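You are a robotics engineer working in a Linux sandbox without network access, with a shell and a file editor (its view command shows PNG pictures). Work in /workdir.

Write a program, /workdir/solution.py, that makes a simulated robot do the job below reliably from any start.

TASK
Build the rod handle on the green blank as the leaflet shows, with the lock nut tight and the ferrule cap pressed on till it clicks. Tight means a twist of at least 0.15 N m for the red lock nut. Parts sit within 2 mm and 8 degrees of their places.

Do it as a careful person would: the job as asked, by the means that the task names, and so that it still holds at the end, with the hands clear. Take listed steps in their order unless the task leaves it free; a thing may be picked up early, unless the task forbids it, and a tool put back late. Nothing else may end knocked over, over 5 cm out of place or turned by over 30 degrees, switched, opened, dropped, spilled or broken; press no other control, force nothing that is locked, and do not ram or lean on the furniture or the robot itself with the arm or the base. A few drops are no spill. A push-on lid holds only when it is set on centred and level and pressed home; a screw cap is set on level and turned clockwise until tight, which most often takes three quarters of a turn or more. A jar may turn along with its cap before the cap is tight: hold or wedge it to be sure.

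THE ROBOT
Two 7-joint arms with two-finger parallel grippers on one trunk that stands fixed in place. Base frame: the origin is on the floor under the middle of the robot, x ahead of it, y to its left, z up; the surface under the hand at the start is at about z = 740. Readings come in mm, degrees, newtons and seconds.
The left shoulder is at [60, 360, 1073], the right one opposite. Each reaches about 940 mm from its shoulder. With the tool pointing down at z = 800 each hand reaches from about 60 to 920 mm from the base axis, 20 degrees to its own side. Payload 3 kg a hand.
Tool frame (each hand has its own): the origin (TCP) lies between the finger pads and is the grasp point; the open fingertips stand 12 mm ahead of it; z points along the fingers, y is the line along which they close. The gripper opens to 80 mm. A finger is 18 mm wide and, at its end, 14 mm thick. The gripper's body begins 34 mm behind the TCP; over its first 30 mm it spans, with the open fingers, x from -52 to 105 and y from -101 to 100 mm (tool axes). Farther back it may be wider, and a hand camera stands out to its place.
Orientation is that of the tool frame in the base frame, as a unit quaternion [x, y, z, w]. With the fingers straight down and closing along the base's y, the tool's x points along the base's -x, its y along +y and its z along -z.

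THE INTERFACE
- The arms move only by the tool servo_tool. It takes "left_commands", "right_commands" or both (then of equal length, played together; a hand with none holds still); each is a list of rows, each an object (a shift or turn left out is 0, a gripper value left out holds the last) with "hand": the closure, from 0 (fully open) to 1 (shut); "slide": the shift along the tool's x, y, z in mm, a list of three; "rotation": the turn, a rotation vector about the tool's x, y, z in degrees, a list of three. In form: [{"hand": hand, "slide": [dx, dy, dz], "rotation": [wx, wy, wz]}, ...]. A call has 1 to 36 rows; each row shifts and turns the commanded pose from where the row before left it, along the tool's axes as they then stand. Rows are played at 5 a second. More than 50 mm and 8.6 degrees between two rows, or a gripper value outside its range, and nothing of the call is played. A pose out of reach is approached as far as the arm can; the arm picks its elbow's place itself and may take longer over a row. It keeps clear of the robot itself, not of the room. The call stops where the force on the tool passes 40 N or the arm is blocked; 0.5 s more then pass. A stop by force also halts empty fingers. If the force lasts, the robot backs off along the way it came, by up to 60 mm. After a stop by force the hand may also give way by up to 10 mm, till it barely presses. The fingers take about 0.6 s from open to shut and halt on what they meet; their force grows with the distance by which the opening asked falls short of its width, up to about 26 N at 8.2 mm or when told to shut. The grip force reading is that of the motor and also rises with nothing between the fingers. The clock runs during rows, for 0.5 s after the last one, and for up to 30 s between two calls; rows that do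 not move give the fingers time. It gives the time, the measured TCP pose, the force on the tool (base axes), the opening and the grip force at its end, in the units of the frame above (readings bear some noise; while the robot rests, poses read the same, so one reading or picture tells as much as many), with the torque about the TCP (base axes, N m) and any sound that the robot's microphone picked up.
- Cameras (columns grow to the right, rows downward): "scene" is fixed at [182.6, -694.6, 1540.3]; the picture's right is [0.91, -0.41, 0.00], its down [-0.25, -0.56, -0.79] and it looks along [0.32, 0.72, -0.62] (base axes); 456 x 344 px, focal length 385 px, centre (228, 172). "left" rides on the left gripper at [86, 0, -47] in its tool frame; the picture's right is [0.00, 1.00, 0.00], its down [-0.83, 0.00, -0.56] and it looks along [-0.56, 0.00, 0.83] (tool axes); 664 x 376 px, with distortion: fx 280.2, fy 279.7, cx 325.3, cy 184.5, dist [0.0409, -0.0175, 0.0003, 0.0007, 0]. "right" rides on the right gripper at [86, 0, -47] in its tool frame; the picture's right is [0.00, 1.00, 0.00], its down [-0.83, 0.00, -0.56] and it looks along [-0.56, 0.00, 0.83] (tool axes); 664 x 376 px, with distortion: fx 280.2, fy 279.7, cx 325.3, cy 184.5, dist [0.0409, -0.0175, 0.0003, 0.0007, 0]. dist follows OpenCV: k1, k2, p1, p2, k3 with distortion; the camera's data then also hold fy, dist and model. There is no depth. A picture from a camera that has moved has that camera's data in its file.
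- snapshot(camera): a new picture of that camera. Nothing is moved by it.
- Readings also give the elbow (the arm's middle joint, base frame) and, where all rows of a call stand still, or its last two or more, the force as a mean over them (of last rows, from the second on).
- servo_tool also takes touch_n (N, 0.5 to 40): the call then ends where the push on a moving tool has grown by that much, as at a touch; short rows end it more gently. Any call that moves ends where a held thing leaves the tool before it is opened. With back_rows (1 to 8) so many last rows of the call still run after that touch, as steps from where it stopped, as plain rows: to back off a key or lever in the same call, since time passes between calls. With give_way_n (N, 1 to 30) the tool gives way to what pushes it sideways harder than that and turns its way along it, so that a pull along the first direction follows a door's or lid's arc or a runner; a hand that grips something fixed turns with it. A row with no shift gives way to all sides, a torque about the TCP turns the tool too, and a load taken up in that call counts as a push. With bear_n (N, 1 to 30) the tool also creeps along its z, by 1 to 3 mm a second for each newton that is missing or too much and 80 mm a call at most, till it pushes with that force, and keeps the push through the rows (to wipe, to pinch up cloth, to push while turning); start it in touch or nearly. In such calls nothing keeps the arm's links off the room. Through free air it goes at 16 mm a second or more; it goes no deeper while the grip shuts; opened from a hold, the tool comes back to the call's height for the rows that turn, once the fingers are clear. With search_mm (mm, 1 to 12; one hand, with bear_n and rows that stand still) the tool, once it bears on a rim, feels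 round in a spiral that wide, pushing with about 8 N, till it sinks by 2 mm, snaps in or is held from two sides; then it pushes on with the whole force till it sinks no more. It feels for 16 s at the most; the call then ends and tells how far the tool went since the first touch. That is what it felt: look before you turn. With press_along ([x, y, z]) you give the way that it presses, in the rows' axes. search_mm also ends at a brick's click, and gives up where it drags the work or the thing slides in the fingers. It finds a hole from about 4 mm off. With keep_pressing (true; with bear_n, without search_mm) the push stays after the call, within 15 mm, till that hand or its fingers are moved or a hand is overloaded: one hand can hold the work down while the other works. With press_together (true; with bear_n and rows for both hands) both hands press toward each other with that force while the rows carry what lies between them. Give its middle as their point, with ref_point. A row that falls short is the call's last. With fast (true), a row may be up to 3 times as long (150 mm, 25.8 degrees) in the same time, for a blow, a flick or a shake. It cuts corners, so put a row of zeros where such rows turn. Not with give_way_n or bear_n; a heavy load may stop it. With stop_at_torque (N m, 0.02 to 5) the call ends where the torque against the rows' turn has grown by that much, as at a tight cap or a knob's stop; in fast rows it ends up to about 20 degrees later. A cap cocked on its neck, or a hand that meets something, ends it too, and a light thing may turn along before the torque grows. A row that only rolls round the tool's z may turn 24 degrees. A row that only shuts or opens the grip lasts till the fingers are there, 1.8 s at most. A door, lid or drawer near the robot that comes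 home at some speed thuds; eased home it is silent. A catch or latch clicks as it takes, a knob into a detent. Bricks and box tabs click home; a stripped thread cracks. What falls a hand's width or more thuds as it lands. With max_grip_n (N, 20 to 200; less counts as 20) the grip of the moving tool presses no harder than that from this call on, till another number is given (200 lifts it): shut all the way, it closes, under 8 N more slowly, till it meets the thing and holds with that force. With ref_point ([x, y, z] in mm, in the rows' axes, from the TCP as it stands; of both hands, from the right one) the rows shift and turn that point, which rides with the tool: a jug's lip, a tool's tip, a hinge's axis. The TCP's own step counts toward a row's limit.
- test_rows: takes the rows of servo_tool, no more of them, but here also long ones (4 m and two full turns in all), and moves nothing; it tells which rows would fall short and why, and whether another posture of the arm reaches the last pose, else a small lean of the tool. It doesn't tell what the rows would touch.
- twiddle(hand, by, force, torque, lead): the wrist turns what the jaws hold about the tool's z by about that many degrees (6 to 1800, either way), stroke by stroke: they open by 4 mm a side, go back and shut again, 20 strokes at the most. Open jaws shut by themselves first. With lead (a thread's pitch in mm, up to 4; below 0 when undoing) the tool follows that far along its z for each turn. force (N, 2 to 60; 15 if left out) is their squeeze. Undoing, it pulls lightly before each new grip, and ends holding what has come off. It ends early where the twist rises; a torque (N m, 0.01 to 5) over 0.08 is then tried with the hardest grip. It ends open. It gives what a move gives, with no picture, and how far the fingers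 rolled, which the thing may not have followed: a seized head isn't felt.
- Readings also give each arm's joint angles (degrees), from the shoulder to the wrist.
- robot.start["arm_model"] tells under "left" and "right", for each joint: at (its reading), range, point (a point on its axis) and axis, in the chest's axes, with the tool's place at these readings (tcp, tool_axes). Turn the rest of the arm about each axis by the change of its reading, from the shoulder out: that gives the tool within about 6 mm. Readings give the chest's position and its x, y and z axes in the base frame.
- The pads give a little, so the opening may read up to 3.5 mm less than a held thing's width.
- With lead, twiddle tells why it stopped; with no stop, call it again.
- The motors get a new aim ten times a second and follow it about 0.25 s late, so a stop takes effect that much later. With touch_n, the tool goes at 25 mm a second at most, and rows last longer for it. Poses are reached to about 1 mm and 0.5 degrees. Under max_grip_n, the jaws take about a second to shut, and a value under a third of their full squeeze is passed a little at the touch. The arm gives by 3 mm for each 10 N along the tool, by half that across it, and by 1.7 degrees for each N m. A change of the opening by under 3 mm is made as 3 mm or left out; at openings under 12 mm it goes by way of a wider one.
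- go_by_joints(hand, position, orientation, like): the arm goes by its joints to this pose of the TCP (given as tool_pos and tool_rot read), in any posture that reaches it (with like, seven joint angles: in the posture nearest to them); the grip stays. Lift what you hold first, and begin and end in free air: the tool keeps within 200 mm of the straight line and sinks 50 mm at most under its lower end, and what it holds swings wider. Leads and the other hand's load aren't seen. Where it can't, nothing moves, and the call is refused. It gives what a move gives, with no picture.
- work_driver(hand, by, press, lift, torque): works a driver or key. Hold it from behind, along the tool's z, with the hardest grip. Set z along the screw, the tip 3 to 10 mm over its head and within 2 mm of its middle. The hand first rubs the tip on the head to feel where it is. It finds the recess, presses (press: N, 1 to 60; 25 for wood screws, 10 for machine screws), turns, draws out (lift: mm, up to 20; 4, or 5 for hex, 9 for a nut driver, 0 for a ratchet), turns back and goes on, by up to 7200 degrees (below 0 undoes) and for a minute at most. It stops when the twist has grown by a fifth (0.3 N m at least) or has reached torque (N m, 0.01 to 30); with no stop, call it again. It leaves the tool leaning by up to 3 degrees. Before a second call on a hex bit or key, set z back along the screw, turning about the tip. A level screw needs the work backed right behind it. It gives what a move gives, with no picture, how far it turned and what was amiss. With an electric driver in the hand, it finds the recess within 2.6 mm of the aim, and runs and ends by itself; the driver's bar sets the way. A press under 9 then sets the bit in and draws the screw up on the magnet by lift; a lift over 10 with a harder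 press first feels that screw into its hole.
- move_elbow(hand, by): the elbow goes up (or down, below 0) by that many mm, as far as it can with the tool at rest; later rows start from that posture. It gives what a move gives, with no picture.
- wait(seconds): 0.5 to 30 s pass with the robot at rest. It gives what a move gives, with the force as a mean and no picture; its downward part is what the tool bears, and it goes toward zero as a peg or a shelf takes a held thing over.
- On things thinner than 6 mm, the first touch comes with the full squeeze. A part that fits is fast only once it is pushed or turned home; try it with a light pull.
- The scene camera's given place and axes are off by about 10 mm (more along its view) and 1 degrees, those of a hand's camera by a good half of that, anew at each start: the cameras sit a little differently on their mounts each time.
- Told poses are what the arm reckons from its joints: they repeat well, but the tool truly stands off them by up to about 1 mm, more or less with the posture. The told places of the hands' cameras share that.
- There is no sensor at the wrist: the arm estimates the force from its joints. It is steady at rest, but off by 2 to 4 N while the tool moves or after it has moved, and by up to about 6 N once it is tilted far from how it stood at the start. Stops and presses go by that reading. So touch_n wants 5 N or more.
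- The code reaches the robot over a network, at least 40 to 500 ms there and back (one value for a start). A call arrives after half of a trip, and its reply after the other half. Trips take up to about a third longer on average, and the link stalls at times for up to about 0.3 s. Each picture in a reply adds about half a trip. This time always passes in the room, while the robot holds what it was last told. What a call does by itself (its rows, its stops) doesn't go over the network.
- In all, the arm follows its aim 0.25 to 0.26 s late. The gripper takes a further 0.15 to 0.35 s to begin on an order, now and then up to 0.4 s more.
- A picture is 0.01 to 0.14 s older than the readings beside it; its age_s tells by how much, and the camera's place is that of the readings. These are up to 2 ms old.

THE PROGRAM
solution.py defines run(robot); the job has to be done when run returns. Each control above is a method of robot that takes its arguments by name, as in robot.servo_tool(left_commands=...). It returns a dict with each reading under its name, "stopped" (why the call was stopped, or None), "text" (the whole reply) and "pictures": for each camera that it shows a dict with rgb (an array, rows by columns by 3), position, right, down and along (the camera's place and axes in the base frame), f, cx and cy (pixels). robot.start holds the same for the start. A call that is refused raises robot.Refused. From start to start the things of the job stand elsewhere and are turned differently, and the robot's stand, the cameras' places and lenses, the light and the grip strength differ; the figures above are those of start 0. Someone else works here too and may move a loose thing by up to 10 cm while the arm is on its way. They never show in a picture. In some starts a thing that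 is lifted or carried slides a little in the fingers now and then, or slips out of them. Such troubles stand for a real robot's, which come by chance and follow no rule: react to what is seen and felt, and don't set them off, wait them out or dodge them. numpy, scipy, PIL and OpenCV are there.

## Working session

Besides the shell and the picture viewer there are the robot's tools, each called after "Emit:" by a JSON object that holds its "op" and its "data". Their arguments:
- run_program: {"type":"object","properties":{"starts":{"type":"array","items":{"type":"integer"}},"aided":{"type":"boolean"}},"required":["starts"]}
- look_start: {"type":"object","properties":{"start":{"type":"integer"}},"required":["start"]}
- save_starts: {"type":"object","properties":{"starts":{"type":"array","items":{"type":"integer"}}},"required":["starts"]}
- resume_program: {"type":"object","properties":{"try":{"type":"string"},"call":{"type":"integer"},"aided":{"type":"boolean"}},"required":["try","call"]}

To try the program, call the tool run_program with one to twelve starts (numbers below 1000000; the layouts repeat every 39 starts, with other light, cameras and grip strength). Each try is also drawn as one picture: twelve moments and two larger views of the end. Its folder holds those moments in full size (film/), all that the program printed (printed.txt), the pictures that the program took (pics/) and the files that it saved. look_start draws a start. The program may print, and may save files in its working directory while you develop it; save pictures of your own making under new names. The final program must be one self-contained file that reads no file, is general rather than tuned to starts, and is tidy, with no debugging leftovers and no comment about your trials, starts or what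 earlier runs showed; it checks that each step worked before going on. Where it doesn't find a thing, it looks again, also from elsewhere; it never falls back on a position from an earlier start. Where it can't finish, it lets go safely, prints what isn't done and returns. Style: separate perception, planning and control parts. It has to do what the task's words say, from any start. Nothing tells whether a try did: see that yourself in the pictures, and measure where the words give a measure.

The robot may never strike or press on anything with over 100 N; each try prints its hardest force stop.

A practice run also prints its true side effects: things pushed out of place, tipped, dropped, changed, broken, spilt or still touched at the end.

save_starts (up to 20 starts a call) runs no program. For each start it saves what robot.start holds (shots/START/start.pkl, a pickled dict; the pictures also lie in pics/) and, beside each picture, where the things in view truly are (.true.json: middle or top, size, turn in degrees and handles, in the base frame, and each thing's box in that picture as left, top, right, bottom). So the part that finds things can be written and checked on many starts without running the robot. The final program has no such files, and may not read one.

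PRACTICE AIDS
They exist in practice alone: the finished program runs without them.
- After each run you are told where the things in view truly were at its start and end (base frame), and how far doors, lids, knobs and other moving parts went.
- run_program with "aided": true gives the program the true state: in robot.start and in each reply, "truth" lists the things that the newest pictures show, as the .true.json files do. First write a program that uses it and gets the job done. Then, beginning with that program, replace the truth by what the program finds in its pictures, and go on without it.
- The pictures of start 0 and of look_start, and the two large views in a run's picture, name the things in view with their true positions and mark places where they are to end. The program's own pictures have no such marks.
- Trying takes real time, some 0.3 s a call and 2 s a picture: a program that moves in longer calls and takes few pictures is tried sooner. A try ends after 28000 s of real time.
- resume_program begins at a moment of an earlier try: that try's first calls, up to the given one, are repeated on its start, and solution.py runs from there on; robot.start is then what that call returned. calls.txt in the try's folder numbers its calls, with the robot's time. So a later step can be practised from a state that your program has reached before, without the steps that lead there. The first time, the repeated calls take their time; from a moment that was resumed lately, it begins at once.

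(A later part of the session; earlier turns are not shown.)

```bash
cd /workdir; cat src/h_chain.py src/i_room.py src/j_routes.py src/k_plans.py src/l_handle.py
```

```text
# ======================================================================================
# Planning: the arms' reach and bulk
# ======================================================================================

Posture = namedtuple("Posture", "points axes p R")
Balls = namedtuple("Balls", "centres radii")
WRIST_BEHIND, WRIST_ASIDE, EASY_STRETCH, FULL_STRETCH = 207.0, 88.0, 698.0, 722.0
FULL_OPENING = 80.0

CAMERA = np.array([86.0, 0, -47])
HAND_BALLS = np.array(
    [(0, y, z, 20) for y in np.linspace(-81, 81, 11) for z in (-54, -80)]  # body
    + [(-36, 0, -63, 17), (-30, 0, -76, 20)]  # the block on its back
    + [(93, y, -62, 21) for y in (-9, 9)] + [(72, 0, -85, 14), (52, 0, -100, 14)]  # camera and stalk
    + [(0, y, -128, 36) for y in (-52, 52)] + [(0, 0, z, 48) for z in (-130, -170, -210, -250)], float)  # wrist
FOREARM_BALLS = np.array([(0, 0, 52), (0, 40, 52), (0, 80, 50), (50, 78, 45), (100, 75, 40), (150, 50, 48), (200, 20, 55),
                          (290, 0, 62)], float)


def finger_points(opening):
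    """Points all over the two fingers, in the tool's frame."""
    tip = [(x, y, z) for x in np.linspace(-9, 9, 5) for y in np.linspace(0, 15, 4) for z in (12, 2, -8)]
    root = [(x, y, z) for x in (-10, 0, 10) for y in (0, 21, 28) for z in (-8, -21, -34)]
    points = np.array(tip + root) + [0, opening / 2, 0]
    return np.vstack([points, points * [1, -1, 1]])


def carried(points, p, R):
    """Points of the tool's frame at each of many poses."""
    return points @ R.transpose(0, 2, 1) + p[:, None]


class Chain:
    """An arm's kinematics, for many postures at once."""

    def __init__(self, model, chest):
        self.home = np.array(model["at"], float)
        self.range = np.array(model["range"], float)
        self.points = chest.apply(model["point"])
        self.axes = unit(np.array(model["axis"], float) @ chest.R.T)
        self.tool = chest.times(Pose(np.array(model["tcp"], float), np.array(model["tool_axes"], float).T))
        self.shoulder = self.points[1]
        self.inward = -np.sign(self.shoulder[1])
        self.skew = np.array([np.cross(np.eye(3), axis) for axis in self.axes])

    def bearing(self, place):
        return np.degrees(np.arctan2(place[..., 1] - self.shoulder[1], place[..., 0] - self.shoulder[0]))

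    def forward(self, joints):
        angle = np.radians(joints - self.home)[:, :, None, None]
        turns = np.eye(3) + np.sin(angle) * self.skew + (1 - np.cos(angle)) * (self.skew @ self.skew)
        R, shift = np.broadcast_to(np.eye(3), (len(joints), 3, 3)), 0.0
        points, axes = np.empty((2, len(joints), 7, 3))
        for i in range(7):
            points[:, i], axes[:, i] = R @ self.points[i] + shift, R @ self.axes[i]
            R = R @ turns[:, i]
            shift = points[:, i] - R @ self.points[i]
        return Posture(points, axes, R @ self.tool.p + shift, R @ self.tool.R)

    def follow(self, joints, p, R, rounds=3, swivel=None):
        """The least change of the joints that brings the tool to the poses, and by how many mm it misses.

        With a swivel, the third joint is drawn toward that angle as far as the pose leaves it free.
        """
        lever = 300.0
        for remaining in range(rounds, -1, -1):
            now = self.forward(joints)
            miss = np.concatenate([(p - now.p) / lever, np.cross(now.R, R, axis=-2).sum(axis=-1) / 2], axis=1)
            if not remaining:
                return joints, np.linalg.norm(p - now.p, axis=1) + lever * np.linalg.norm(R - now.R, axis=(1, 2)) / 1.4
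            rates = np.concatenate([np.cross(now.axes, now.p[:, None] - now.points) / lever, now.axes], axis=2)
            wish = np.zeros_like(joints)
            if swivel is not None and remaining > 3:
                wish[:, 2] = np.clip(np.radians(swivel - joints[:, 2]), -0.3, 0.3)
            normal = rates.transpose(0, 2, 1) @ rates + 3e-4 * np.eye(6)
            wanted = miss - (wish[:, None] @ rates)[:, 0]
            step = wish + (rates @ np.linalg.solve(normal, wanted[..., None]))[..., 0]
            joints = joints + np.degrees(step / np.maximum(1, np.abs(step).max(axis=1, keepdims=True) / 0.35))
            joints[:, 3] = np.maximum(joints[:, 3], 30)

    def solve(self, p, R, swivel):
        """Elbow-up joint angles for the poses, and by how many mm they miss."""
        joints = np.tile([0.0, 25, 0, 95, 0, 60, 0], (len(p), 1))
        joints[:, 0] = self.axes[0, 2] * self.bearing(p - WRIST_BEHIND * R[:, :, 2])
        rest = self.forward(joints).R.transpose(0, 2, 1) @ R
        roll = np.arctan2(rest[:, 1, 0] - rest[:, 0, 1], rest[:, 0, 0] + rest[:, 1, 1])
        joints[:, 6] = np.degrees(roll) * (self.axes[6] @ self.tool.R[:, 2])
        joints, miss = self.follow(joints, p, R, 18, swivel)
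        middle = self.range.mean(axis=1)
        return (joints - middle + 180) % 360 - 180 + middle, miss

    def stretch(self, p, R):
        """The least distance between shoulder and wrist that the poses need."""
        to_shoulder = self.shoulder - p + WRIST_BEHIND * R[:, :, 2]
        along = (to_shoulder * R[:, :, 2]).sum(axis=1)
        return np.hypot(along, np.sqrt((to_shoulder ** 2).sum(axis=1) - along ** 2) - WRIST_ASIDE)

    def drawn_in(self, p, R, stretch=EASY_STRETCH):
        """The places, drawn in level toward the shoulder until they need no more than that stretch."""
        for _ in range(4):
            p = p + np.maximum(self.stretch(p, R) - stretch, 0)[:, None] * unit((self.shoulder - p) * [1, 1, 0])
        return p

    def within_reach(self, pose):
        return Pose(self.drawn_in(pose.p[None], pose.R[None], EASY_STRETCH + 8)[0], pose.R)

    def slack(self, joints):
        """How many degrees the joints keep from their ends and from a fully stretched elbow."""
        ends = np.minimum(joints - self.range[:, 0], self.range[:, 1] - joints).min(axis=1)
        return np.minimum(ends, joints[:, 3] - 32)

    def link_balls(self, posture):
        """Balls that hold the upper arm and the forearm, whose neck bends inward, at each of many postures."""
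        shoulder, elbow, wrist = (posture.points[:, i] for i in (1, 3, 4))
        forearm, inward = posture.axes[:, 4], self.inward * posture.axes[:, 5]
        back = forearm * np.sign(((elbow - wrist) * forearm).sum(axis=1, keepdims=True))
        centres = [wrist + along * back + aside * inward for along, aside, _ in FOREARM_BALLS]
        centres += [(wrist + posture.p - WRIST_BEHIND * posture.R[:, :, 2]) / 2, elbow, (elbow + shoulder) / 2]
        return Balls(np.stack(centres, axis=1), np.r_[FOREARM_BALLS[:, 2], 46, 95, 80])

    def balls(self, joints):
        """Balls that hold the whole arm but for its fingers, at one posture."""
        posture = self.forward(joints[None])
        links = self.link_balls(posture)
        return Balls(np.vstack([carried(HAND_BALLS[:, :3], posture.p, posture.R)[0], links.centres[0]]),
                     np.r_[HAND_BALLS[:, 3], links.radii])
# ======================================================================================
# Planning: what is in the way
# ======================================================================================

BACKDROP_LEAN, BACKDROP_HEIGHT = np.radians(30), 270.0
FINGER_MARGIN, HAND_MARGIN, LINK_MARGIN, ARM_MARGIN, SIGHT_MARGIN = 1.5, 3.0, 8.0, 20.0, 4.0
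Column = namedtuple("Column", "place radius height")


def prism_distance(side, top):
    """The distance from an upright prism, given the distances from its side and from its top."""
    return np.where((side > 0) & (top > 0), np.hypot(side, top), np.maximum(side, top))


def column_round(part):
    hull = part.pose.apply(part.kind.shape.hull)
    return Column(part.middle, np.linalg.norm((hull - part.middle)[:, :2], axis=1).max(), hull[:, 2].max() - TABLE_Z)


class Room:
    """The blank's foot, the height built on it, the loose parts and the backdrop."""

    def __init__(self, foot, backdrop):
        self.foot, self.built, self.parts = foot, CHUCK_HEIGHT, []
        self.absent, self.failed_grips = [], []  # finds and grips that came to nothing
        self.backdrop = MAP_STEP * cv2.distanceTransform((~backdrop).astype(np.uint8), cv2.DIST_L2, 5)

    @property
    def tip(self):
        return self.foot.apply(BLANK_HEIGHT * UP)

    def without(self, *parts):
        room = copy(self)
        room.parts = [part for part in self.parts if part not in parts]
        return room

    def resting_height(self, kind):
        """The height over the table at which the foot of the next part comes to rest on the blank."""
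        return {CAP: BLANK_HEIGHT - CAP_DEPTH, NUT: self.built + NUT_TRAVEL}.get(kind, self.built)

    def columns(self):
        fixture = [(24.0, CHUCK_HEIGHT), (BUTT.shape.radius, min(self.built, 130)), (GRIP.shape.radius, self.built),
                   (BLANK_RADIUS, BLANK_HEIGHT)]
        return [Column(self.foot.p, *size) for size in fixture] + [column_round(part) for part in self.parts]

    def distance(self, points, columns):
        """How far points are from the plate, the backdrop and the columns."""
        x, y, height = np.moveaxis((points - TABLE_Z * UP).astype(np.float32), -1, 0)
        outside = np.abs(self.foot.local(points)[..., :2]) - PLATE.half
        gap = prism_distance(prism_distance(outside[..., 0], outside[..., 1]), height - PLATE.height)
        row = np.clip((x - np.tan(BACKDROP_LEAN) * height - MAP_X[0]) / MAP_STEP + 0.5, 0, len(MAP_X) - 1).astype(int)
        column = np.clip((y - MAP_Y[0]) / MAP_STEP + 0.5, 0, len(MAP_Y) - 1).astype(int)
        gap = np.minimum(gap, prism_distance(np.cos(BACKDROP_LEAN) * self.backdrop[row, column] - 2, height - BACKDROP_HEIGHT))
        for place, radius, top in columns:
            if height.min() < top + 100:
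                gap = np.minimum(gap, prism_distance(np.hypot(x - place[0], y - place[1]) - radius, height - top))
        return gap

    def leeway(self, centres, radii, columns):
        """For each set of balls, how far it keeps from things; below 0 where it meets the table."""
        over_table = (centres[..., 2] - radii).min(axis=-1) - TABLE_Z
        gap = (self.distance(centres, columns) - radii).min(axis=-1)
        return np.where(over_table < 0, over_table, gap)

    def hand_leeway(self, p, R, opening, columns):
        return np.minimum(self.leeway(carried(finger_points(opening), p, R), FINGER_MARGIN, columns),
                          self.leeway(carried(HAND_BALLS[:, :3], p, R), HAND_BALLS[:, 3] + HAND_MARGIN, columns))

    def sight_leeway(self, p, R, target, columns):
        """How far the hand camera's line of sight to the target keeps from things."""
        eye = carried(CAMERA[None], p, R)
        return self.leeway(eye + np.linspace(0.1, 0.75, 12)[:, None] * (target - eye), SIGHT_MARGIN, columns)

    def arm_leeway(self, chain, joints, other, columns):
        """How far the links keep from things, and the hand and links from the other arm's balls."""
        posture = chain.forward(joints)
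        links = chain.link_balls(posture)
        centres = np.concatenate([carried(HAND_BALLS[:, :3], posture.p, posture.R), links.centres], axis=1)
        apart = cdist(centres.reshape(-1, 3), other.centres).reshape(len(centres), -1, len(other.radii)) - other.radii
        apart = (apart.min(axis=2) - np.r_[HAND_BALLS[:, 3], links.radii]).min(axis=1)
        return np.minimum(apart - ARM_MARGIN, self.leeway(links.centres, links.radii + LINK_MARGIN, columns))
# ======================================================================================
# Planning: ways down to the work
# ======================================================================================

SWIVELS, WIDE_SWIVELS = (0.0, -35.0, 35.0), (0.0, -35.0, 35.0, -70.0, 70.0, -105.0, 105.0)
LEAST_SLACK = 4.0
TRAVEL_CLEARANCE = 66.0  # a move by joints may sink by 50 mm


@dataclass
class Way:
    """The tool's poses at a piece of work, from the first to the deepest, and how little they are liked."""
    poses: list
    cost: float = 0.0


@dataclass
class Route:
    """An arm's way from high in free air down to a piece of work."""
    arm: "Arm"
    joints: np.ndarray  # at the first pose of the descent
    descent: list
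    work: list
    work_joints: np.ndarray  # at the last pose of the work
    opening: float
    leeway: float
    cost: float


def shortage(value, plenty):
    return np.clip(1 - value / plenty, 0, 1) ** 2


def poses_between(first, second, step=35.0, angle=15.0):
    """Steps from many poses to as many others, the latter included."""
    turns = Rotation.from_matrix(first.R.transpose(0, 2, 1) @ second.R).as_rotvec()
    count = max(np.linalg.norm(second.p - first.p, axis=1).max() / step, np.degrees(np.linalg.norm(turns, axis=1).max()) / angle)
    return [Pose(first.p + share * (second.p - first.p), first.R @ Rotation.from_rotvec(share * turns).as_matrix())
            for share in np.linspace(0, 1, int(count) + 2)[1:]]


def plan_routes(arm, room, columns, ways, opening, hang=0.0, swivels=SWIVELS, neighbour=None, target=None):
    """The arm's routes to those of the ways that it can go, cheapest first.

    hang: how far a held part reaches below the TCP; neighbour: the other arm's balls, if it isn't parked;
    target: a point that the hand's camera has to see on the way.
    """
    if not ways:
        return []
    chain = arm.chain
    work = [Pose(*map(np.array, zip(*poses))) for poses in zip(*(way.poses for way in ways))]
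    p, R = work[0]
    lowest = np.minimum((carried(HAND_BALLS[:, :3], p, R)[..., 2] - HAND_BALLS[:, 3]).min(axis=1), p[:, 2] - max(hang, 15))
    rise = np.maximum(room.tip[2] + TRAVEL_CLEARANCE - lowest, 0)[:, None] * UP
    stretch = np.maximum(chain.stretch(*work[-1]), EASY_STRETCH)
    descent = [Pose(chain.drawn_in(p + rise, R), R), Pose(chain.drawn_in(p + 0.7 * rise, R, stretch), R)]
    outward = work[::-1] + descent[::-1]
    path = outward[:1] + [pose for pair in zip(outward, outward[1:]) for pose in poses_between(*pair)]

    index, hand_gap = np.nonzero(stretch < FULL_STRETCH)[0], np.full(len(ways), np.inf)
    if target is not None:
        for p in (work[0].p, (work[0].p + 2 * work[-1].p) / 3):
            hand_gap = np.minimum(hand_gap, room.sight_leeway(p, work[0].R, target, columns))
    for p, R in path:
        if len(index):
            hand_gap[index] = np.minimum(hand_gap[index], room.hand_leeway(p[index], R[index], opening, columns))
            index = index[hand_gap[index] >= 0]
    if not len(index):
        return []
    swivel, index = np.tile(swivels, len(index)), np.repeat(index, len(swivels))
    deepest = joints = chain.solve(path[0].p[index], path[0].R[index], swivel)[0]
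    slack = arm_gap = np.full(len(index), np.inf)
    for p, R in path:
        before = joints
        joints, miss = chain.follow(joints, p[index], R[index])
        slack = np.minimum(slack, chain.slack(joints))
        arm_gap = np.minimum(arm_gap, room.arm_leeway(chain, joints, neighbour or arm.neighbour, columns))
        good = (miss < 1) & (slack >= LEAST_SLACK) & (arm_gap >= 0) & (np.abs(joints - before).max(axis=1) < 35)
        index, swivel, deepest, joints, slack, arm_gap = (v[good] for v in (index, swivel, deepest, joints, slack, arm_gap))
        if not len(index):
            return []
    costs = (np.array([ways[i].cost for i in index]) + 6 * shortage(hand_gap[index], 15) + 5 * shortage(arm_gap, 30)
             + 3 * shortage(slack, 25) + np.abs(swivel) / 70 + np.abs(joints - arm.joints).max(axis=1) / 150)
    return [Route(arm, joints[k], [Pose(pose.p[index[k]], pose.R[index[k]]) for pose in descent], ways[index[k]].poses,
                  deepest[k], opening, min(hand_gap[index[k]], arm_gap[k]), costs[k]) for k in np.argsort(costs)]


def swing_is_clear(arm, room, start, end, neighbour=None):
    """Whether the arm touches nothing as it goes by its joints from one posture to another."""
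    joints, columns = np.linspace(start, end, 25), room.columns()
    _, _, p, R = arm.chain.forward(joints)
    return min(room.hand_leeway(p, R, FULL_OPENING, columns).min(),
               room.arm_leeway(arm.chain, joints, neighbour or arm.neighbour, columns).min() + 4) >= 0
# ======================================================================================
# Planning: taking a part and bringing it to the blank or to a better place
# ======================================================================================

YAWS, FINE_YAWS = np.arange(0.0, 360.0, 15.0), np.arange(0.0, 360.0, 5.0)
TILTS = range(-40, 57, 4)
Search = namedtuple("Search", "yaws tilts swivels spare cost")
SEARCHES = (Search(YAWS, range(-24, 25, 8), SWIVELS, 14.0, 0.0),
            Search(FINE_YAWS, TILTS, WIDE_SWIVELS, 14.0, 0.0),
            Search(FINE_YAWS, TILTS, WIDE_SWIVELS, 7.0, 2.0))
EASY_COST = 6.0
LOOK_HEIGHT, TIP_GAP, THREAD_DEPTH = 60.0, 24.0, 25.0
Transfer = namedtuple("Transfer", "part routes attitude")
Transfer.__doc__ = "A part, the routes to it, and how it is to be set down again (None: it goes on the blank)."


def finger_reach(tilt):
    """How far the fingertips reach below the TCP, with the gap that they keep from the table."""
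    return 12 * np.cos(np.radians(tilt)) + 9 * np.sin(np.radians(abs(tilt))) + 2.4


def grip_width(part):
    """How wide a part is between the pads."""
    shape, hold = part.kind.shape, part.kind.hold
    if part.attitude == UPSIDE_DOWN:
        return 2 * shape.radius
    return 2 * float(shape.radius_at(np.linspace(hold - 12, hold + 9, 22)).max())


def plan_grips(arm, room, part, search):
    """Routes that end with the open fingers on both sides of a part, across its axis, cheapest first."""
    kind, (x, y, _) = part.kind, part.pose.R[:, 2]
    along = {UPRIGHT: kind.hold, LYING: min(kind.hold, kind.shape.height - 4), UPSIDE_DOWN: kind.shape.height - kind.hold}
    point = part.pose.apply(along[part.attitude] * UP)
    ground = part.pose.apply(kind.shape.hull)[:, 2].min()
    yaws = np.degrees(np.arctan2(y, x)) + np.array([0, 180]) if part.attitude == LYING else search.yaws
    ways = []
    for tilt in search.tilts:
        place = np.array([*point[:2], max(point[2], ground + finger_reach(tilt))])
        cost = search.cost + abs(tilt) / 8 * (1.5 if kind.shape.height < 10 else 0.8)
        for grip in (Pose(place, tool_axes(yaw, tilt)) for yaw in yaws):
            failures = sum(np.less(grip.distance(failed), (15, 25)).all() for failed in room.failed_grips)
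            ways.append(Way([grip.shifted(LOOK_HEIGHT * UP), grip], cost + 6 * failures))
    return plan_routes(arm, room, room.without(part).columns(), ways, grip_width(part) + search.spare,
                       point[2] - ground, search.swivels, target=part.middle)


def thread_depth(room, kind, held):
    """How far below the blank's tip the foot of a held part is taken before it is let go."""
    if kind.shape.blind:
        return CAP_DEPTH - 2
    return min(held.local(np.zeros(3))[2] + THREAD_DEPTH, BLANK_HEIGHT - room.built - 2)


def plan_threading(arm, room, kind, held):
    """Routes that bring a held part upright over the blank's tip and down on to it, cheapest first."""
    overs = [standing(*room.tip + TIP_GAP * UP, yaw).times(held.inverse()) for yaw in YAWS]
    ways = [Way([over, over.shifted(-(TIP_GAP + thread_depth(room, kind, held)) * UP)]) for over in overs]
    return plan_routes(arm, room, room.columns(), ways, 2 * kind.shape.radius + 12, held.local(np.zeros(3))[2])


def free_spots(room, count=4):
    """Places with room all round and in easy reach of both arms, well apart from each other."""
    places = shift_grid(380, 20.0)
    places = places[np.abs(places[:, 0]) <= 100] + (460, 0, TABLE_Z)
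    gaps = np.minimum(room.distance(places, room.columns()), 110) - np.abs(places[:, 1]) / 8
    spots = []
    for place in places[np.argsort(-gaps)]:
        if len(spots) < count and all(np.linalg.norm(place - spot) > 90 for spot in spots):
            spots.append(place)
    return spots


def plan_setting_down(arm, room, kind, held, attitude):
    """Routes that set a held part on a free spot of the table, upright or lying, cheapest first."""
    shape, spots, ways = kind.shape, free_spots(room), []
    leeway = 0.4 * np.degrees(np.arctan2(shape.profile[0][1], shape.height / 2)) if attitude == UPRIGHT else 8.0
    for tilt in TILTS:
        part = Pose(np.zeros(3), tool_axes(0, tilt)).times(held)
        lean = np.degrees(np.arccos(np.clip(abs(part.R[2, 2]) if shape.reversible else part.R[2, 2], -1, 1)))
        if abs(lean - attitude) <= leeway:
            height = max(-part.apply(shape.hull)[:, 2].min(), finger_reach(tilt))
            for rank, spot in enumerate(spots):
                ends = [Pose(spot + height * UP, tool_axes(yaw, tilt)) for yaw in YAWS]
                ways += [Way([end.shifted(LOOK_HEIGHT * UP), end], abs(lean - attitude) / 3 + rank / 2) for end in ends]
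    hang = np.linalg.norm(held.apply(shape.hull), axis=1).max()
    return plan_routes(arm, room, room.columns(), ways, 2 * shape.radius + 12, hang)


def plan_onward(arm, room, kind, held, attitude):
    if attitude is None:
        return plan_threading(arm, room, kind, held)
    return plan_setting_down(arm, room, kind, held, attitude)


def easiest_transfer(arms, room, parts, attitude):
    """The transfer of whichever of the parts is easiest to take and bring on, or None."""
    choices, onward_costs = [], {}
    for search in SEARCHES:
        grips = [(route, part) for arm in arms for part in parts for route in plan_grips(arm, room, part, search)]
        best = min((cost for cost, _, _ in choices), default=np.inf)
        for route, part in sorted(grips, key=lambda grip: grip[0].cost):
            if route.cost < best:
                held = route.work[-1].inverse().times(part.pose)
                key = (route.arm, *np.round(held.R[:, 2], 2))
                if key not in onward_costs:
                    onward = plan_onward(route.arm, room.without(part), part.kind, held, attitude)
                    onward_costs[key] = onward[0].cost if onward else np.inf
                choices.append((route.cost + onward_costs[key], route, part))
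                best = min(best, choices[-1][0] + 2)
        if best < EASY_COST + 2:
            break
    choices = sorted((choice for choice in choices if choice[0] < np.inf), key=lambda choice: choice[0])
    if not choices:
        return None
    part = choices[0][2]
    return Transfer(part, [route for _, route, other in choices if other is part], attitude)


def next_step(arms, room, parts):
    """The transfer that does most for one of the parts, or None.

    Best is straight to the blank; else it is stood up in a better place, or laid on its side as a step toward that.
    """
    upright = [part for part in parts if part.attitude == UPRIGHT]
    return (easiest_transfer(arms, room, upright, None) or easiest_transfer(arms, room, parts, UPRIGHT)
            or easiest_transfer(arms, room, [part for part in parts if part not in upright], LYING))


def plan_transfer(arms, room, kind):
    """What to move next so that a part of that kind gets on the blank: itself, or a part in its way; or None."""
    wanted = [part for part in room.parts if part.kind is kind]
    transfer = next_step(arms, room, wanted)
    if transfer:
        return transfer
    unhindered = next_step(arms, room.without(*room.parts), wanted)
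    for route in unhindered.routes[:10] if unhindered else []:
        for other in room.without(unhindered.part).parts:
            if not plan_routes(route.arm, room, [column_round(other)], [Way(route.work)], route.opening,
                               swivels=WIDE_SWIVELS, target=unhindered.part.middle):
                transfer = easiest_transfer(arms, room, [other], min(other.attitude, LYING))
                if transfer:
                    return transfer
    return None
# ======================================================================================
# Planning: work on the handle
# ======================================================================================

HEADINGS = np.arange(-150.0, 151.0, 10.0)
STAND_OFF = 45.0


def cheapest_first(routes):
    return sorted(routes, key=lambda route: route.cost)


def plan_inspection(arms, room):
    """Routes to where a hand's camera has the whole blank in view, from above and from one side."""
    ways = [Way([Pose(room.tip + 25 * UP + 55 * unit(R[:, 0] * [1, 1, 0]), R)], cost)
            for tilt, cost in ((-8, 0.0), (-20, 2.0)) for R in (tool_axes(yaw, tilt) for yaw in YAWS)]
    return cheapest_first(route for arm in arms for route in plan_routes(arm, room, room.columns(), ways, FULL_OPENING))


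def side_poses(room, height, heading, tilt, sweep=0.0):
    """A nearly level hand that comes in on the blank at that height, and then goes clockwise round it."""
    place = room.foot.apply(height * UP)
    poses = [Pose(place, tool_axes(heading - angle, tilt)) for angle in np.unique([0.0, sweep])]
    return [poses[0].shifted(-STAND_OFF * unit(poses[0].R[:, 2] * [1, 1, 0]))] + poses


def plan_side_grips(arms, room, height):
    """Routes that end with the open fingers of a nearly level hand on both sides of the blank, cheapest first."""
    ways = [Way(side_poses(room, height, heading, tilt), cost) for heading in HEADINGS for tilt, cost in ((-80, 0.0), (-72, 1.0))]
    return cheapest_first(route for arm in arms for route in plan_routes(arm, room, room.columns(), ways, 46.0))


def plan_nut_holds(arms, room, seat_height, nut_height):
    """Pairs of a route for the hand that holds the reel seat and routes for the one that turns the nut."""
    turns = [Way(side_poses(room, nut_height, heading, tilt, sweep), cost + (60 - sweep) / 8)
             for heading in HEADINGS for tilt, cost in ((-80, 0.0), (-72, 0.5)) for sweep in (60.0, 40.0)]
    pairs = []
    for holder, turner in (arms, arms[::-1]):
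        holds = []
        for hold in plan_side_grips([holder], room, seat_height):
            if len(holds) < 5 and all(hold.work[-1].distance(other.work[-1])[1] > 15 for other in holds):
                holds.append(hold)
        for hold in holds:
            routes = plan_routes(turner, room, room.columns(), turns, 42.0, neighbour=holder.chain.balls(hold.work_joints))
            pairs += [(hold, routes)] if routes else []
    return sorted(pairs, key=lambda pair: pair[0].cost + pair[1][0].cost)


def plan_pressing(arms, room, top):
    """Routes that end with the shut fingertips just over the point, cheapest first."""
    ways = [Way([Pose(top - 12 * R[:, 2] + gap * UP, R) for gap in (20, 5)], abs(tilt) / 2)
            for tilt in (0, -8, 8, -16, 16) for R in (tool_axes(yaw, tilt) for yaw in YAWS)]
    return cheapest_first(route for arm in arms for route in plan_routes(arm, room, room.columns(), ways, 0.0))
```

```bash
cd /workdir; cat src/m_arm.py src/n_bench.py src/o_job.py src/p_fasten.py src/y_run.py
```

```text
# ======================================================================================
# Control: one arm
# ======================================================================================

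ROWS_PER_CALL = 36
PARKED = np.array([400.0, 480.0, 1150.0])
TIGHT_LEEWAY = 10.0


class Mishap(Exception):
    """A step did not work out."""


class Arm:
    """One arm: its newest readings, the pose it was last told, its camera and its moves."""

    def __init__(self, robot, side):
        self.robot, self.side, self.sign = robot, side, 1 if side == "left" else -1
        start = robot.start
        chest = Pose(np.array(start["chest position"], float), np.array(start["chest axes"], float).T)
        self.chain = Chain(start["arm_model"][side], chest)
        self.parked = Pose(PARKED * [1, self.sign, 1], FINGERS_DOWN)
        self.parked_joints = self.chain.solve(self.parked.p[None], self.parked.R[None], np.zeros(1))[0][0]
        self.neighbour = None  # the balls of the other arm when it is parked
        self.way_out, self.work_opening = [], FULL_OPENING  # how it gets back up, and how far it may open down there
        self.heard = ""
        self.read(start)
        self.aim = self.pose
        self.mount = self.told_mount = self.pose.inverse().times(camera_pose(start["pictures"][side]))

    def read(self, reply):
        def value(name):
            return np.array(reply[f"{self.side}_{name}"], float)

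        self.reply = reply
        self.pose = Pose(value("tool_pos"), Rotation.from_quat(value("tool_rot")).as_matrix())
        self.joints, self.torque, self.width = value("joint angles"), value("torque"), float(value("width"))
        self.heard += reply.get("heard") or ""

    def look(self):
        """A view from the hand's camera, whose told axes give the tool's more finely than the readings do."""
        picture = self.robot.snapshot(camera=self.side)["pictures"][self.side]
        return View(picture, Pose(self.pose.p, camera_pose(picture).R @ self.told_mount.R.T), self.width, self.mount)

    def steps(self, goals, step=40.0, angle=8.0):
        """The poses, one for each row, on the straight ways from the aim through the goals."""
        poses, last = [], self.aim
        for goal in goals:
            shift, turned = last.distance(goal)
            count = max(1, int(np.ceil(max(shift / step, turned / angle))))
            poses += [last.toward(goal, (i + 1) / count) for i in range(count)]
            last = goal
        return poses

    def rows(self, poses, opening=None):
        rows = []
        for last, pose in zip([self.aim] + poses, poses):
            rows.append({"slide": last.local(pose.p).tolist(), "rotation": turn_vector(last.R.T @ pose.R).tolist()})
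            if opening is not None:
                rows[-1]["hand"] = float(np.clip(1 - opening / FULL_OPENING, 0, 1))
        return rows

    def arrive(self, reply, goal):
        """Takes in a reply and says whether the move was played to its end."""
        self.read(reply)
        shift, turned = self.pose.distance(goal)
        done = not reply["stopped"] and "out of reach" not in reply["text"] and shift < 8 and turned < 4
        self.aim = goal if done else self.pose
        return done

    def play(self, rows, goal, **options):
        return self.arrive(self.robot.servo_tool(**{f"{self.side}_commands": rows}, **options), goal)

    def move(self, *goals, opening=None, step=40.0, angle=8.0, rest=0, **options):
        """Goes straight through the goals and rests there for some rows."""
        poses = self.steps(goals, step, angle) + rest * [goals[-1]]
        calls = [poses[first:first + ROWS_PER_CALL] for first in range(0, len(poses), ROWS_PER_CALL)]
        return all(self.play(self.rows(some, opening), some[-1], **options) for some in calls)

    def feel_to(self, goal, rest=2):
        """Goes slowly toward the goal until it is there or touches something, and says whether it is there."""
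        return self.move(goal, step=5.0, rest=rest, touch_n=9) or self.pose.distance(goal)[0] < 2

    def press_down(self, force, rows=3, **options):
        """Bears down with that force for some rows."""
        self.play(rows * [{}], self.aim, bear_n=force, press_along=(-self.aim.R[2]).tolist(), **options)
        self.aim = self.pose

    def grip(self, force):
        self.move(self.aim, opening=0.0, rest=1, max_grip_n=force)

    def open_to(self, opening, rest=2):
        self.move(self.aim, opening=opening, rest=rest)

    def go_by_joints(self, goal, like):
        try:
            reply = self.robot.go_by_joints(hand=self.side, position=goal.p.tolist(), like=list(map(float, like)),
                                            orientation=Rotation.from_matrix(goal.R).as_quat().tolist())
        except self.robot.Refused:
            return False
        if not self.arrive(reply, goal) and reply["stopped"]:
            raise Mishap(f"the {self.side} arm was stopped: {reply['stopped']}")
        return np.abs(self.joints - like).max() < 20

    def descend(self, route, opening=None):
        """Goes from the top of a route down to the first pose of its work; gently, where there is little room."""
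        self.way_out, self.work_opening = route.descent[::-1], route.opening
        care = {"touch_n": 15} if route.leeway < TIGHT_LEEWAY else {}
        if not self.move(*route.descent[1:], route.work[0], opening=opening, step=20.0, rest=4, **care):
            self.way_out = [pose for pose in self.way_out if pose.p[2] > self.pose.p[2] - 5]
            raise Mishap(f"the {self.side} arm did not get down to its work: {self.reply['stopped']}")
        self.way_out.insert(0, route.work[0])

    def leave(self):
        """Goes back up the way by which it came down."""
        way, self.way_out = self.way_out, []
        if way and not self.move(*way) and self.reply["stopped"]:
            self.way_out = [pose for pose in way if pose.p[2] > self.pose.p[2] - 5]
            raise Mishap(f"the {self.side} arm was stopped on its way up: {self.reply['stopped']}")

    def park(self):
        self.leave()
        if np.abs(self.joints - self.parked_joints).max() > 15 or self.pose.distance(self.parked)[0] > 20:
            if not self.go_by_joints(self.parked, self.parked_joints):
                self.move(self.parked)
                self.go_by_joints(self.parked, self.parked_joints)


def move_together(arms, goals, opening=None):
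    """Takes both arms straight to their goals in the same rows, and rests them there."""
    count = max(len(arm.steps([goal])) for arm, goal in zip(arms, goals))
    shares = np.minimum(np.arange(1, count + 4) / count, 1)
    commands = {f"{arm.side}_commands": arm.rows([arm.aim.toward(goal, share) for share in shares], opening)
                for arm, goal in zip(arms, goals)}
    reply = arms[0].robot.servo_tool(**commands)
    for arm, goal in zip(arms, goals):
        arm.arrive(reply, goal)
# ======================================================================================
# Control: both arms at the bench, and looking it over
# ======================================================================================

Station = namedtuple("Station", "x y z yaw tilt opening")
Station.__doc__ = "Where the left hand takes a picture of the table; the right hand mirrors it."
SURVEYS = ((Station(470, 190, 1075, 0, 22, 80), Station(720, 190, 1075, 0, 22, 20)),
           (Station(430, 380, 1100, 20, 15, 20), Station(690, 400, 1075, -15, 25, 80)),
           (Station(520, 140, 1130, -30, 10, 20), Station(740, 150, 1075, 25, 10, 80)),
           (Station(400, 620, 1100, 10, 25, 20), Station(660, 640, 1100, 20, 15, 80)))
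PLATE_SCORE, CALIBRATION_SUPPORT = 0.3, 0.35


class Bench:
    """The two arms and what is known of the things before them."""

    def __init__(self, robot):
        self.arms = [Arm(robot, side) for side in ("left", "right")]
        for arm in self.arms:
            arm.neighbour = self.other(arm).chain.balls(self.other(arm).parked_joints)
        self.room = None
        self.feet = {}  # the blank's foot as each arm finds it

    def other(self, arm):
        return self.arms[arm is self.arms[0]]

    def park(self):
        for arm in sorted(self.arms, key=lambda arm: not arm.way_out):
            arm.park()

    def withdraw(self):
        """Lets go of whatever the hands have hold of at their work, and parks them."""
        for arm in self.arms:
            if arm.way_out and arm.width < arm.work_opening - 3:
                arm.open_to(arm.work_opening)
        self.park()

    def has_heard(self, sound):
        return any(sound in arm.heard for arm in self.arms)

    def enter(self, routes, opening=None, beside=None):
        """Goes down the first of the routes that can be gone.

        The other arm is parked for it, unless it is at work: then beside holds its balls.
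        """
        for route in routes[:12]:
            arm = route.arm
            arm.leave()
            if swing_is_clear(arm, self.room, arm.parked_joints, route.joints, beside):
                if not beside:
                    self.other(arm).park()
                top = route.descent[0], route.joints
                there = swing_is_clear(arm, self.room, arm.joints, route.joints, beside) and arm.go_by_joints(*top)
                if not there:
                    arm.park()
                if there or arm.go_by_joints(*top):
                    arm.descend(route, route.opening if opening is None else opening)
                    return route
                note("route failed", arm.joints, route.joints)
        raise Mishap("no arm found a way to its work")

    def inspect(self, height):
        """Views of the blank from one side after another, each with the place on the blank at that height."""
        routes = plan_inspection(self.arms, self.room)
        for _ in range(3):
            if routes:
                route = self.enter(routes)
                yield route.arm.look(), self.feet[route.arm].shifted(height * UP)
                routes = [other for other in routes if other.work[0].distance(route.work[0])[1] > 50]

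    def survey(self, stations):
        """Views of the table from both hands, arm by arm."""
        views = {arm: [] for arm in self.arms}
        for x, y, z, yaw, tilt, opening in stations:
            goals = [Pose(np.array([x, arm.sign * y, z], float), tool_axes(arm.sign * yaw, tilt)) for arm in self.arms]
            move_together(self.arms, [arm.chain.within_reach(goal) for arm, goal in zip(self.arms, goals)], opening)
            for arm in self.arms:
                views[arm].append(arm.look())
        move_together(self.arms, [arm.parked for arm in self.arms], FULL_OPENING)
        self.park()
        return views

    def calibrate(self, arm, views, plate):
        """Looks down on the blank from three sides, fits the camera's mount and the blank's foot, and says if they fit."""
        over = arm.chain.within_reach(Pose(plate.p * [1, 1, 0] + (TABLE_Z + BLANK_HEIGHT + 40) * UP, FINGERS_DOWN)).p
        poses = [Pose(over, tool_axes(arm.chain.bearing(over) + yaw)) for yaw in (-70, 0, 70)]
        arm.way_out = [poses[-1].toward(arm.parked, 0.2).shifted(25 * UP)]
        arm.move(poses[0].shifted(30 * UP))
        close_views = []
        for pose in poses:
            arm.move(pose, rest=4)
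            close_views.append(arm.look())
        arm.park()
        arm.mount, self.feet[arm], support = calibrate(views + close_views, plate)
        note(arm.side, (arm.mount.p - arm.told_mount.p), self.feet[arm].p, np.round(100 * support.mean(axis=0)))
        return support.mean(axis=0).min() > CALIBRATION_SUPPORT

    def set_up(self):
        """Finds the blank, the cameras' true places and the backdrop, and gives the views of the table."""
        for stations in SURVEYS[:3]:
            views = self.survey(stations)
            table_views = sum(views.values(), [])
            plate, score = max(map(find_plate, table_views), key=lambda found: found[1])
            note("plate", score)
            if score > PLATE_SCORE and all([self.calibrate(arm, views[arm], plate) for arm in self.arms]):
                left, right = (self.feet[arm] for arm in self.arms)
                if left.distance(right)[0] < 4:
                    foot = left.toward(right, 0.5)
                    self.room = Room(foot, find_backdrop(table_views, foot))
                    return table_views
            for arm in self.arms:
                arm.mount = arm.told_mount
        raise Mishap("the blank was not found")

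    def take_stock(self, wanted, views=()):
        """Looks the table over, from more and more places, until all the wanted parts are found."""
        self.park()
        room, views = self.room, list(views)
        for stations in SURVEYS:
            if stations is not SURVEYS[0] or not views:
                views += sum(self.survey(stations).values(), [])
            for view in views:
                cover_fixture(view, room.foot, room.built)
            room.parts = find_parts(views, wanted, room.foot, room.backdrop == 0, room.absent)
            note("parts", len(room.parts), "of", len(wanted), [kind.name for kind in lacking(wanted, room.parts)], [(p.kind.name, p.attitude, p.middle, round(p.score, 2)) for p in room.parts if p.attitude or p.score < 0.45])
            if not lacking(wanted, room.parts):
                return
# ======================================================================================
# Control: taking a part and bringing it to the blank
# ======================================================================================

GRIP_FORCE = 22.0
HOVER = 10.0
AIMS = ((0, 0, 3), (0, 0, 5), (1.5, 0, 5), (-1.5, 0, 5), (0, 1.5, 7), (0, -1.5, 7))  # off the tip, and how wide to feel
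MOVES_PER_PART, MOST_REPEATS = 14, 4


@dataclass
class Hold:
    """A part in an arm's fingers: its pose in the tool's frame, and the opening that it took."""
    arm: Arm
    kind: Kind
    pose: Pose
    width: float

    @property
    def lost(self):
        return self.arm.width < self.width - 6

    def check(self):
        if self.lost:
            raise Mishap(f"the {self.kind.name} slipped out of the fingers")


def fits_width(width, expected):
    return -5.0 < width - expected < 2.0


def rest_alike(part, other):
    """Whether two fits of one part have its axis the same way."""
    agreement = part.pose.R[:, 2] @ other.pose.R[:, 2]
    return (abs(agreement) if part.kind.shape.reversible else agreement) > np.cos(np.radians(10))


class Threader:
    """Brings the loose parts on to the blank."""

    def __init__(self, bench):
        self.bench, self.arms = bench, bench.arms
        self.hold = None
        self.handled = set()  # the kinds that may no longer stand as they were laid out

    @property
    def room(self):
        return self.bench.room

    def look_closely(self, arm, part):
        """The part as the hand over it sees it."""
        seen = measure_closely(arm.look(), part, self.room.foot, doubt=1.1 if part.kind in self.handled else 1.5)
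        note("   seen", seen.attitude, seen.middle - part.middle, "%.2f" % seen.score)
        if seen.score < CLOSE_SCORE:
            self.room.absent.append(part)
            raise Mishap(f"the {part.kind.name} was no longer there")
        return seen

    def pick_up(self, part, routes):
        """Takes a part, and says so; one that rests in another way than was thought is noted and left."""
        route = self.bench.enter(routes)
        arm, kind = route.arm, part.kind
        note(kind.name, part.attitude, arm.side, "cost %.1f" % route.cost, "leeway %.0f" % route.leeway, yaw_tilt(route.work[-1].R))
        seen = self.look_closely(arm, part)
        self.room.parts.remove(part)
        if not rest_alike(seen, part):
            self.room.parts.append(seen)
            return False
        self.room.failed_grips.append(route.work[-1])
        over, grip = (pose.shifted(seen.middle - part.middle) for pose in route.work)
        arm.way_out.insert(0, over)
        top = seen.pose.apply(kind.shape.hull)[:, 2].max()
        if not arm.move(over, step=10.0) or not arm.feel_to(grip.shifted((top + 24 - grip.p[2]) * UP)):
            raise Mishap(f"the hand met something over the {kind.name}")
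        again, _ = fit_resting([arm.look()], seen)
        note("   again", again.pose.p - seen.pose.p, "%.2f" % again.score)
        if again.score < CLOSE_SCORE or np.linalg.norm(again.middle - seen.middle) > 3:
            raise Mishap(f"the {kind.name} was no longer there")
        self.handled.add(kind)
        if not arm.feel_to(grip):
            raise Mishap(f"the fingers met something on their way to the {kind.name}")
        arm.grip(GRIP_FORCE)
        note("   grip", arm.pose.p - grip.p, arm.width)
        if not fits_width(arm.width, grip_width(part)):
            raise Mishap(f"the fingers did not close on the {kind.name}")
        self.room.failed_grips.pop()
        self.hold = Hold(arm, kind, centred(arm.pose.inverse().times(seen.pose), kind), arm.width)
        arm.leave()
        self.hold.check()
        return True

    def let_go(self):
        hold, self.hold = self.hold, None
        hold.arm.open_to(hold.width + 12, rest=4)

    def set_down(self, *attitudes):
        """Sets the held part on a free spot of the table, in the first of the attitudes that the arm can manage."""
        hold, arm = self.hold, self.hold.arm
        plans = (plan_setting_down(arm, self.room, hold.kind, hold.pose, attitude) for attitude in attitudes)
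        route = self.bench.enter(next(filter(None, plans), []), opening=0.0)
        hold.check()
        arm.feel_to(route.work[-1])
        note("   set down", attitudes, route.work[-1].p, yaw_tilt(route.work[-1].R), arm.pose.p - route.work[-1].p, arm.reply["stopped"])
        self.let_go()
        arm.leave()

    def feel_on(self, start, depth, engaged, width):
        """Lowers the held part from over the tip, feeling for its bore where it touches, and says if it is on."""
        arm = self.hold.arm
        for _ in range(3):
            missing = arm.pose.p[2] - (start.p[2] - HOVER - depth)
            if missing < 2 or arm.feel_to(arm.aim.shifted(-missing * UP)):
                break
            self.hold.check()
            note("   touch at", arm.pose.p - start.p + HOVER * UP)
            arm.press_down(10, search_mm=width)
            note("   search", arm.pose.p - start.p + HOVER * UP, arm.reply["stopped"])
            if start.p[2] - HOVER - arm.pose.p[2] > engaged:
                break
        self.hold.check()
        return start.p[2] - HOVER - arm.pose.p[2] > engaged

    def thread(self):
        """Puts the held part over the blank's tip and lets it slide down."""
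        hold, arm, kind = self.hold, self.hold.arm, self.hold.kind
        self.bench.enter(plan_threading(arm, self.room, kind, hold.pose), opening=0.0)
        hold.check()
        view = arm.look()
        sag = measure_sag(view, kind, view.tool.times(hold.pose))
        tip = measure_tip(view, self.bench.feet[arm], max(self.room.built + 15, 150))
        note("   sag", sag, "tip", tip - self.bench.feet[arm].apply(BLANK_HEIGHT * UP))
        foot = arm.aim.times(hold.pose).p - sag * UP
        over = arm.aim.shifted(tip + HOVER * UP - foot)
        arm.way_out.insert(0, over)
        depth = thread_depth(self.room, kind, hold.pose)
        for x, y, width in AIMS:
            arm.move(over.shifted((x, y, 0)), step=10.0, rest=4)
            hold.check()
            if self.feel_on(over, depth, CAP_DEPTH - 5 if kind.shape.blind else 18.0, width):
                arm.way_out.insert(0, Pose(np.r_[arm.aim.p[:2], over.p[2]], arm.aim.R))
                note("   down", arm.pose.p - over.p + HOVER * UP, arm.width)
                self.let_go()
                return
            arm.move(arm.aim.shifted((over.p[2] - arm.aim.p[2]) * UP), step=10.0, rest=4)
            arm.aim = arm.pose
        raise Mishap(f"the {kind.name} would not go on the blank")

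    def ease_down(self, kind, lift):
        """Takes a part that hangs on the blank by its sides, and lowers it until it is free."""
        height = self.room.resting_height(kind) + lift + kind.shape.height / 2
        route = self.bench.enter(plan_side_grips(self.arms, self.room, height))
        arm = route.arm
        if arm.feel_to(route.work[1]):
            arm.grip(GRIP_FORCE)
            arm.feel_to(route.work[1].shifted(-min(lift, 15) * UP))
            note("   ease", arm.width, arm.pose.p - route.work[1].p)
            arm.open_to(route.opening)

    def sits(self, kind):
        """Whether a part of that kind is at its place on the blank; one that hangs higher up is eased down first."""
        for _ in range(4):
            looks = self.bench.inspect(self.room.resting_height(kind))
            lifts = (find_on_blank(view, kind, place) for view, place in looks)
            lift = next((lift for lift in lifts if lift is not None), None)
            note("   inspect", lift)
            if not lift:
                return lift is not None
            self.ease_down(kind, lift)
        raise Mishap(f"the {kind.name} is stuck on the blank")

    def advance(self, to_do):
        """Makes the next move toward having the first of the parts on the blank, and says whether it is there now."""
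        kind = to_do[0]
        if kind in self.handled and kind in lacking(to_do, self.room.parts) and self.sits(kind):
            return True
        for _ in range(3):
            transfer = plan_transfer(self.arms, self.room, kind)
            if not transfer:
                raise Mishap(f"no {kind.name} was found within reach")
            if self.pick_up(transfer.part, transfer.routes):
                if transfer.attitude is None:
                    self.thread()
                    return self.sits(kind)
                self.set_down(transfer.attitude)
                return False
        raise Mishap(f"the {kind.name} did not rest as it was seen to")

    def put_on(self, to_do):
        """Gets the first of the parts that are still to do on to the blank; after a mishap it looks and tries anew."""
        troubles = Counter()
        for _ in range(MOVES_PER_PART):
            try:
                if self.advance(to_do):
                    self.room.built += to_do[0].rise
                    return
            except Mishap as mishap:
                note("MISHAP", mishap)
                troubles[str(mishap)] += 1
                if troubles[str(mishap)] > MOST_REPEATS:
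                    raise
                self.free_hands()
            self.bench.take_stock(to_do)
        raise Mishap(f"the {to_do[0].name} could not be put on")

    def free_hands(self):
        """Sets down a part that is held, lets go of anything else, and parks the arms."""
        for _ in range(2):
            if self.hold:
                self.hold.arm.grip(GRIP_FORCE)
                if self.hold.lost:
                    self.hold = None
                else:
                    with suppress(Mishap):
                        self.set_down(UPRIGHT, LYING, UPSIDE_DOWN)
        if self.hold:
            raise Mishap(f"no place was found to set the {self.hold.kind.name} down")
        self.bench.withdraw()
# ======================================================================================
# Control: the lock nut and the cap
# ======================================================================================

NUT_GRIP_FORCE, FULL_GRIP = 30.0, 200.0
TIGHT_TWIST, MOST_TURNS = 0.15, 6
PRESSES = (14, 22, 30, 30)
ATTEMPTS = 3


def stroke(turner, holder, route):
    """Turns the nut once along the route's arc, and gives the twist that both arms feel at the end of it."""
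    _, start, end = route.work
    turner.grip(NUT_GRIP_FORCE)
    if not fits_width(turner.width, 2 * NUT.shape.radius):
        raise Mishap("the fingers did not close on the lock nut")
    turner.move(end, angle=4.0)
    holder.read(turner.reply)
    strained = turner.torque[2] - holder.torque[2]
    turner.open_to(route.opening)
    holder.read(turner.reply)
    twist = (strained - (turner.torque[2] - holder.torque[2])) / 2
    if not turner.move(start, rest=1):
        raise Mishap("the hand was stopped at the lock nut")
    return twist


def turn_nut(bench, hold, turns):
    """Holds the reel seat with one hand, and turns the nut with the other until it stays tight."""
    bench.park()
    holder = bench.enter([hold]).arm
    if not holder.feel_to(hold.work[1]):
        raise Mishap("the hand met something on its way to the reel seat")
    route = bench.enter(turns, beside=holder.chain.balls(holder.joints))
    turner = route.arm
    if not turner.feel_to(route.work[1]):
        raise Mishap("the hand met something on its way to the lock nut")
    holder.grip(FULL_GRIP)
    note("holder", holder.side, holder.width)
    if not fits_width(holder.width, 2 * SEAT.shape.radius):
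        raise Mishap("the fingers did not close on the reel seat")
    twists = []
    while len(twists) < 5 or np.mean(twists[-5:]) < TIGHT_TWIST:
        if len(twists) * route.work[1].distance(route.work[2])[1] > 360 * MOST_TURNS:
            note("twists", np.round(100 * np.array(twists)))
            raise Mishap("the lock nut did not get tight")
        twists.append(stroke(turner, holder, route))
    note("twists", np.round(100 * np.array(twists)))
    holder.open_to(hold.opening)
    turner.park()
    holder.leave()


def tighten_nut(bench):
    """Tightens the loose nut on the reel seat; after a mishap, from other sides."""
    room, trouble = bench.room, Mishap("the hands found no way to the lock nut")
    seat = room.built - SEAT.rise - HOOD.rise - NUT.rise
    for hold, turns in plan_nut_holds(bench.arms, room, seat + 10.5, seat + 64)[:ATTEMPTS]:
        try:
            turn_nut(bench, hold, turns)
            if any(nut_is_down(view, place) for view, place in bench.inspect(room.built - NUT.rise)):
                return
            raise Mishap("the lock nut is stiff but not down its thread")
        except Mishap as mishap:
            note("MISHAP", mishap)
            trouble = mishap
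            bench.withdraw()
    raise trouble


def press_cap(bench):
    """Presses on the cap with shut fingertips, harder and harder, until it is heard to click."""
    room = bench.room
    routes = plan_pressing(bench.arms, room, room.tip + (CAP.shape.height - CAP_DEPTH) * UP)
    for attempt in range(ATTEMPTS):
        with suppress(Mishap):
            route = bench.enter(routes[attempt:])
            arm = route.arm
            arm.feel_to(route.work[1].shifted(bench.feet[arm].p - room.foot.p))
            for force in PRESSES:
                arm.press_down(force, rows=10)
                note("press", force, arm.pose.p, arm.reply.get("heard"), arm.reply["stopped"])
                if bench.has_heard("snap"):
                    break
        bench.withdraw()
        if bench.has_heard("snap"):
            return
    raise Mishap("the cap did not click")
# ======================================================================================
# The job
# ======================================================================================

Step = namedtuple("Step", "name action")


def leaflet_steps(bench, threader):
    """The job's steps in their order."""
    steps = [Step("finding the blank and the parts", lambda: bench.take_stock(LEAFLET_ORDER, bench.set_up()))]
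    for index, kind in enumerate(LEAFLET_ORDER):
        steps.append(Step(f"putting on the {kind.name}", partial(threader.put_on, LEAFLET_ORDER[index:])))
        if kind is NUT:
            steps.append(Step("tightening the lock nut", partial(tighten_nut, bench)))
    return steps + [Step("pressing the cap home", partial(press_cap, bench))]


def run(robot):
    bench = Bench(robot)
    threader = Threader(bench)
    steps = leaflet_steps(bench, threader)
    try:
        while steps:
            steps[0].action()
            del steps[0]
        print("The handle is built, the lock nut is tight and the cap has clicked.")
    except (Mishap, robot.Refused) as trouble:
        print(f"Stopped: {trouble}. Not done: {', '.join(step.name for step in steps)}.")
        try:
            threader.free_hands()
        except (Mishap, robot.Refused) as trouble:
            print(f"The hands are not clear: {trouble}.")
```

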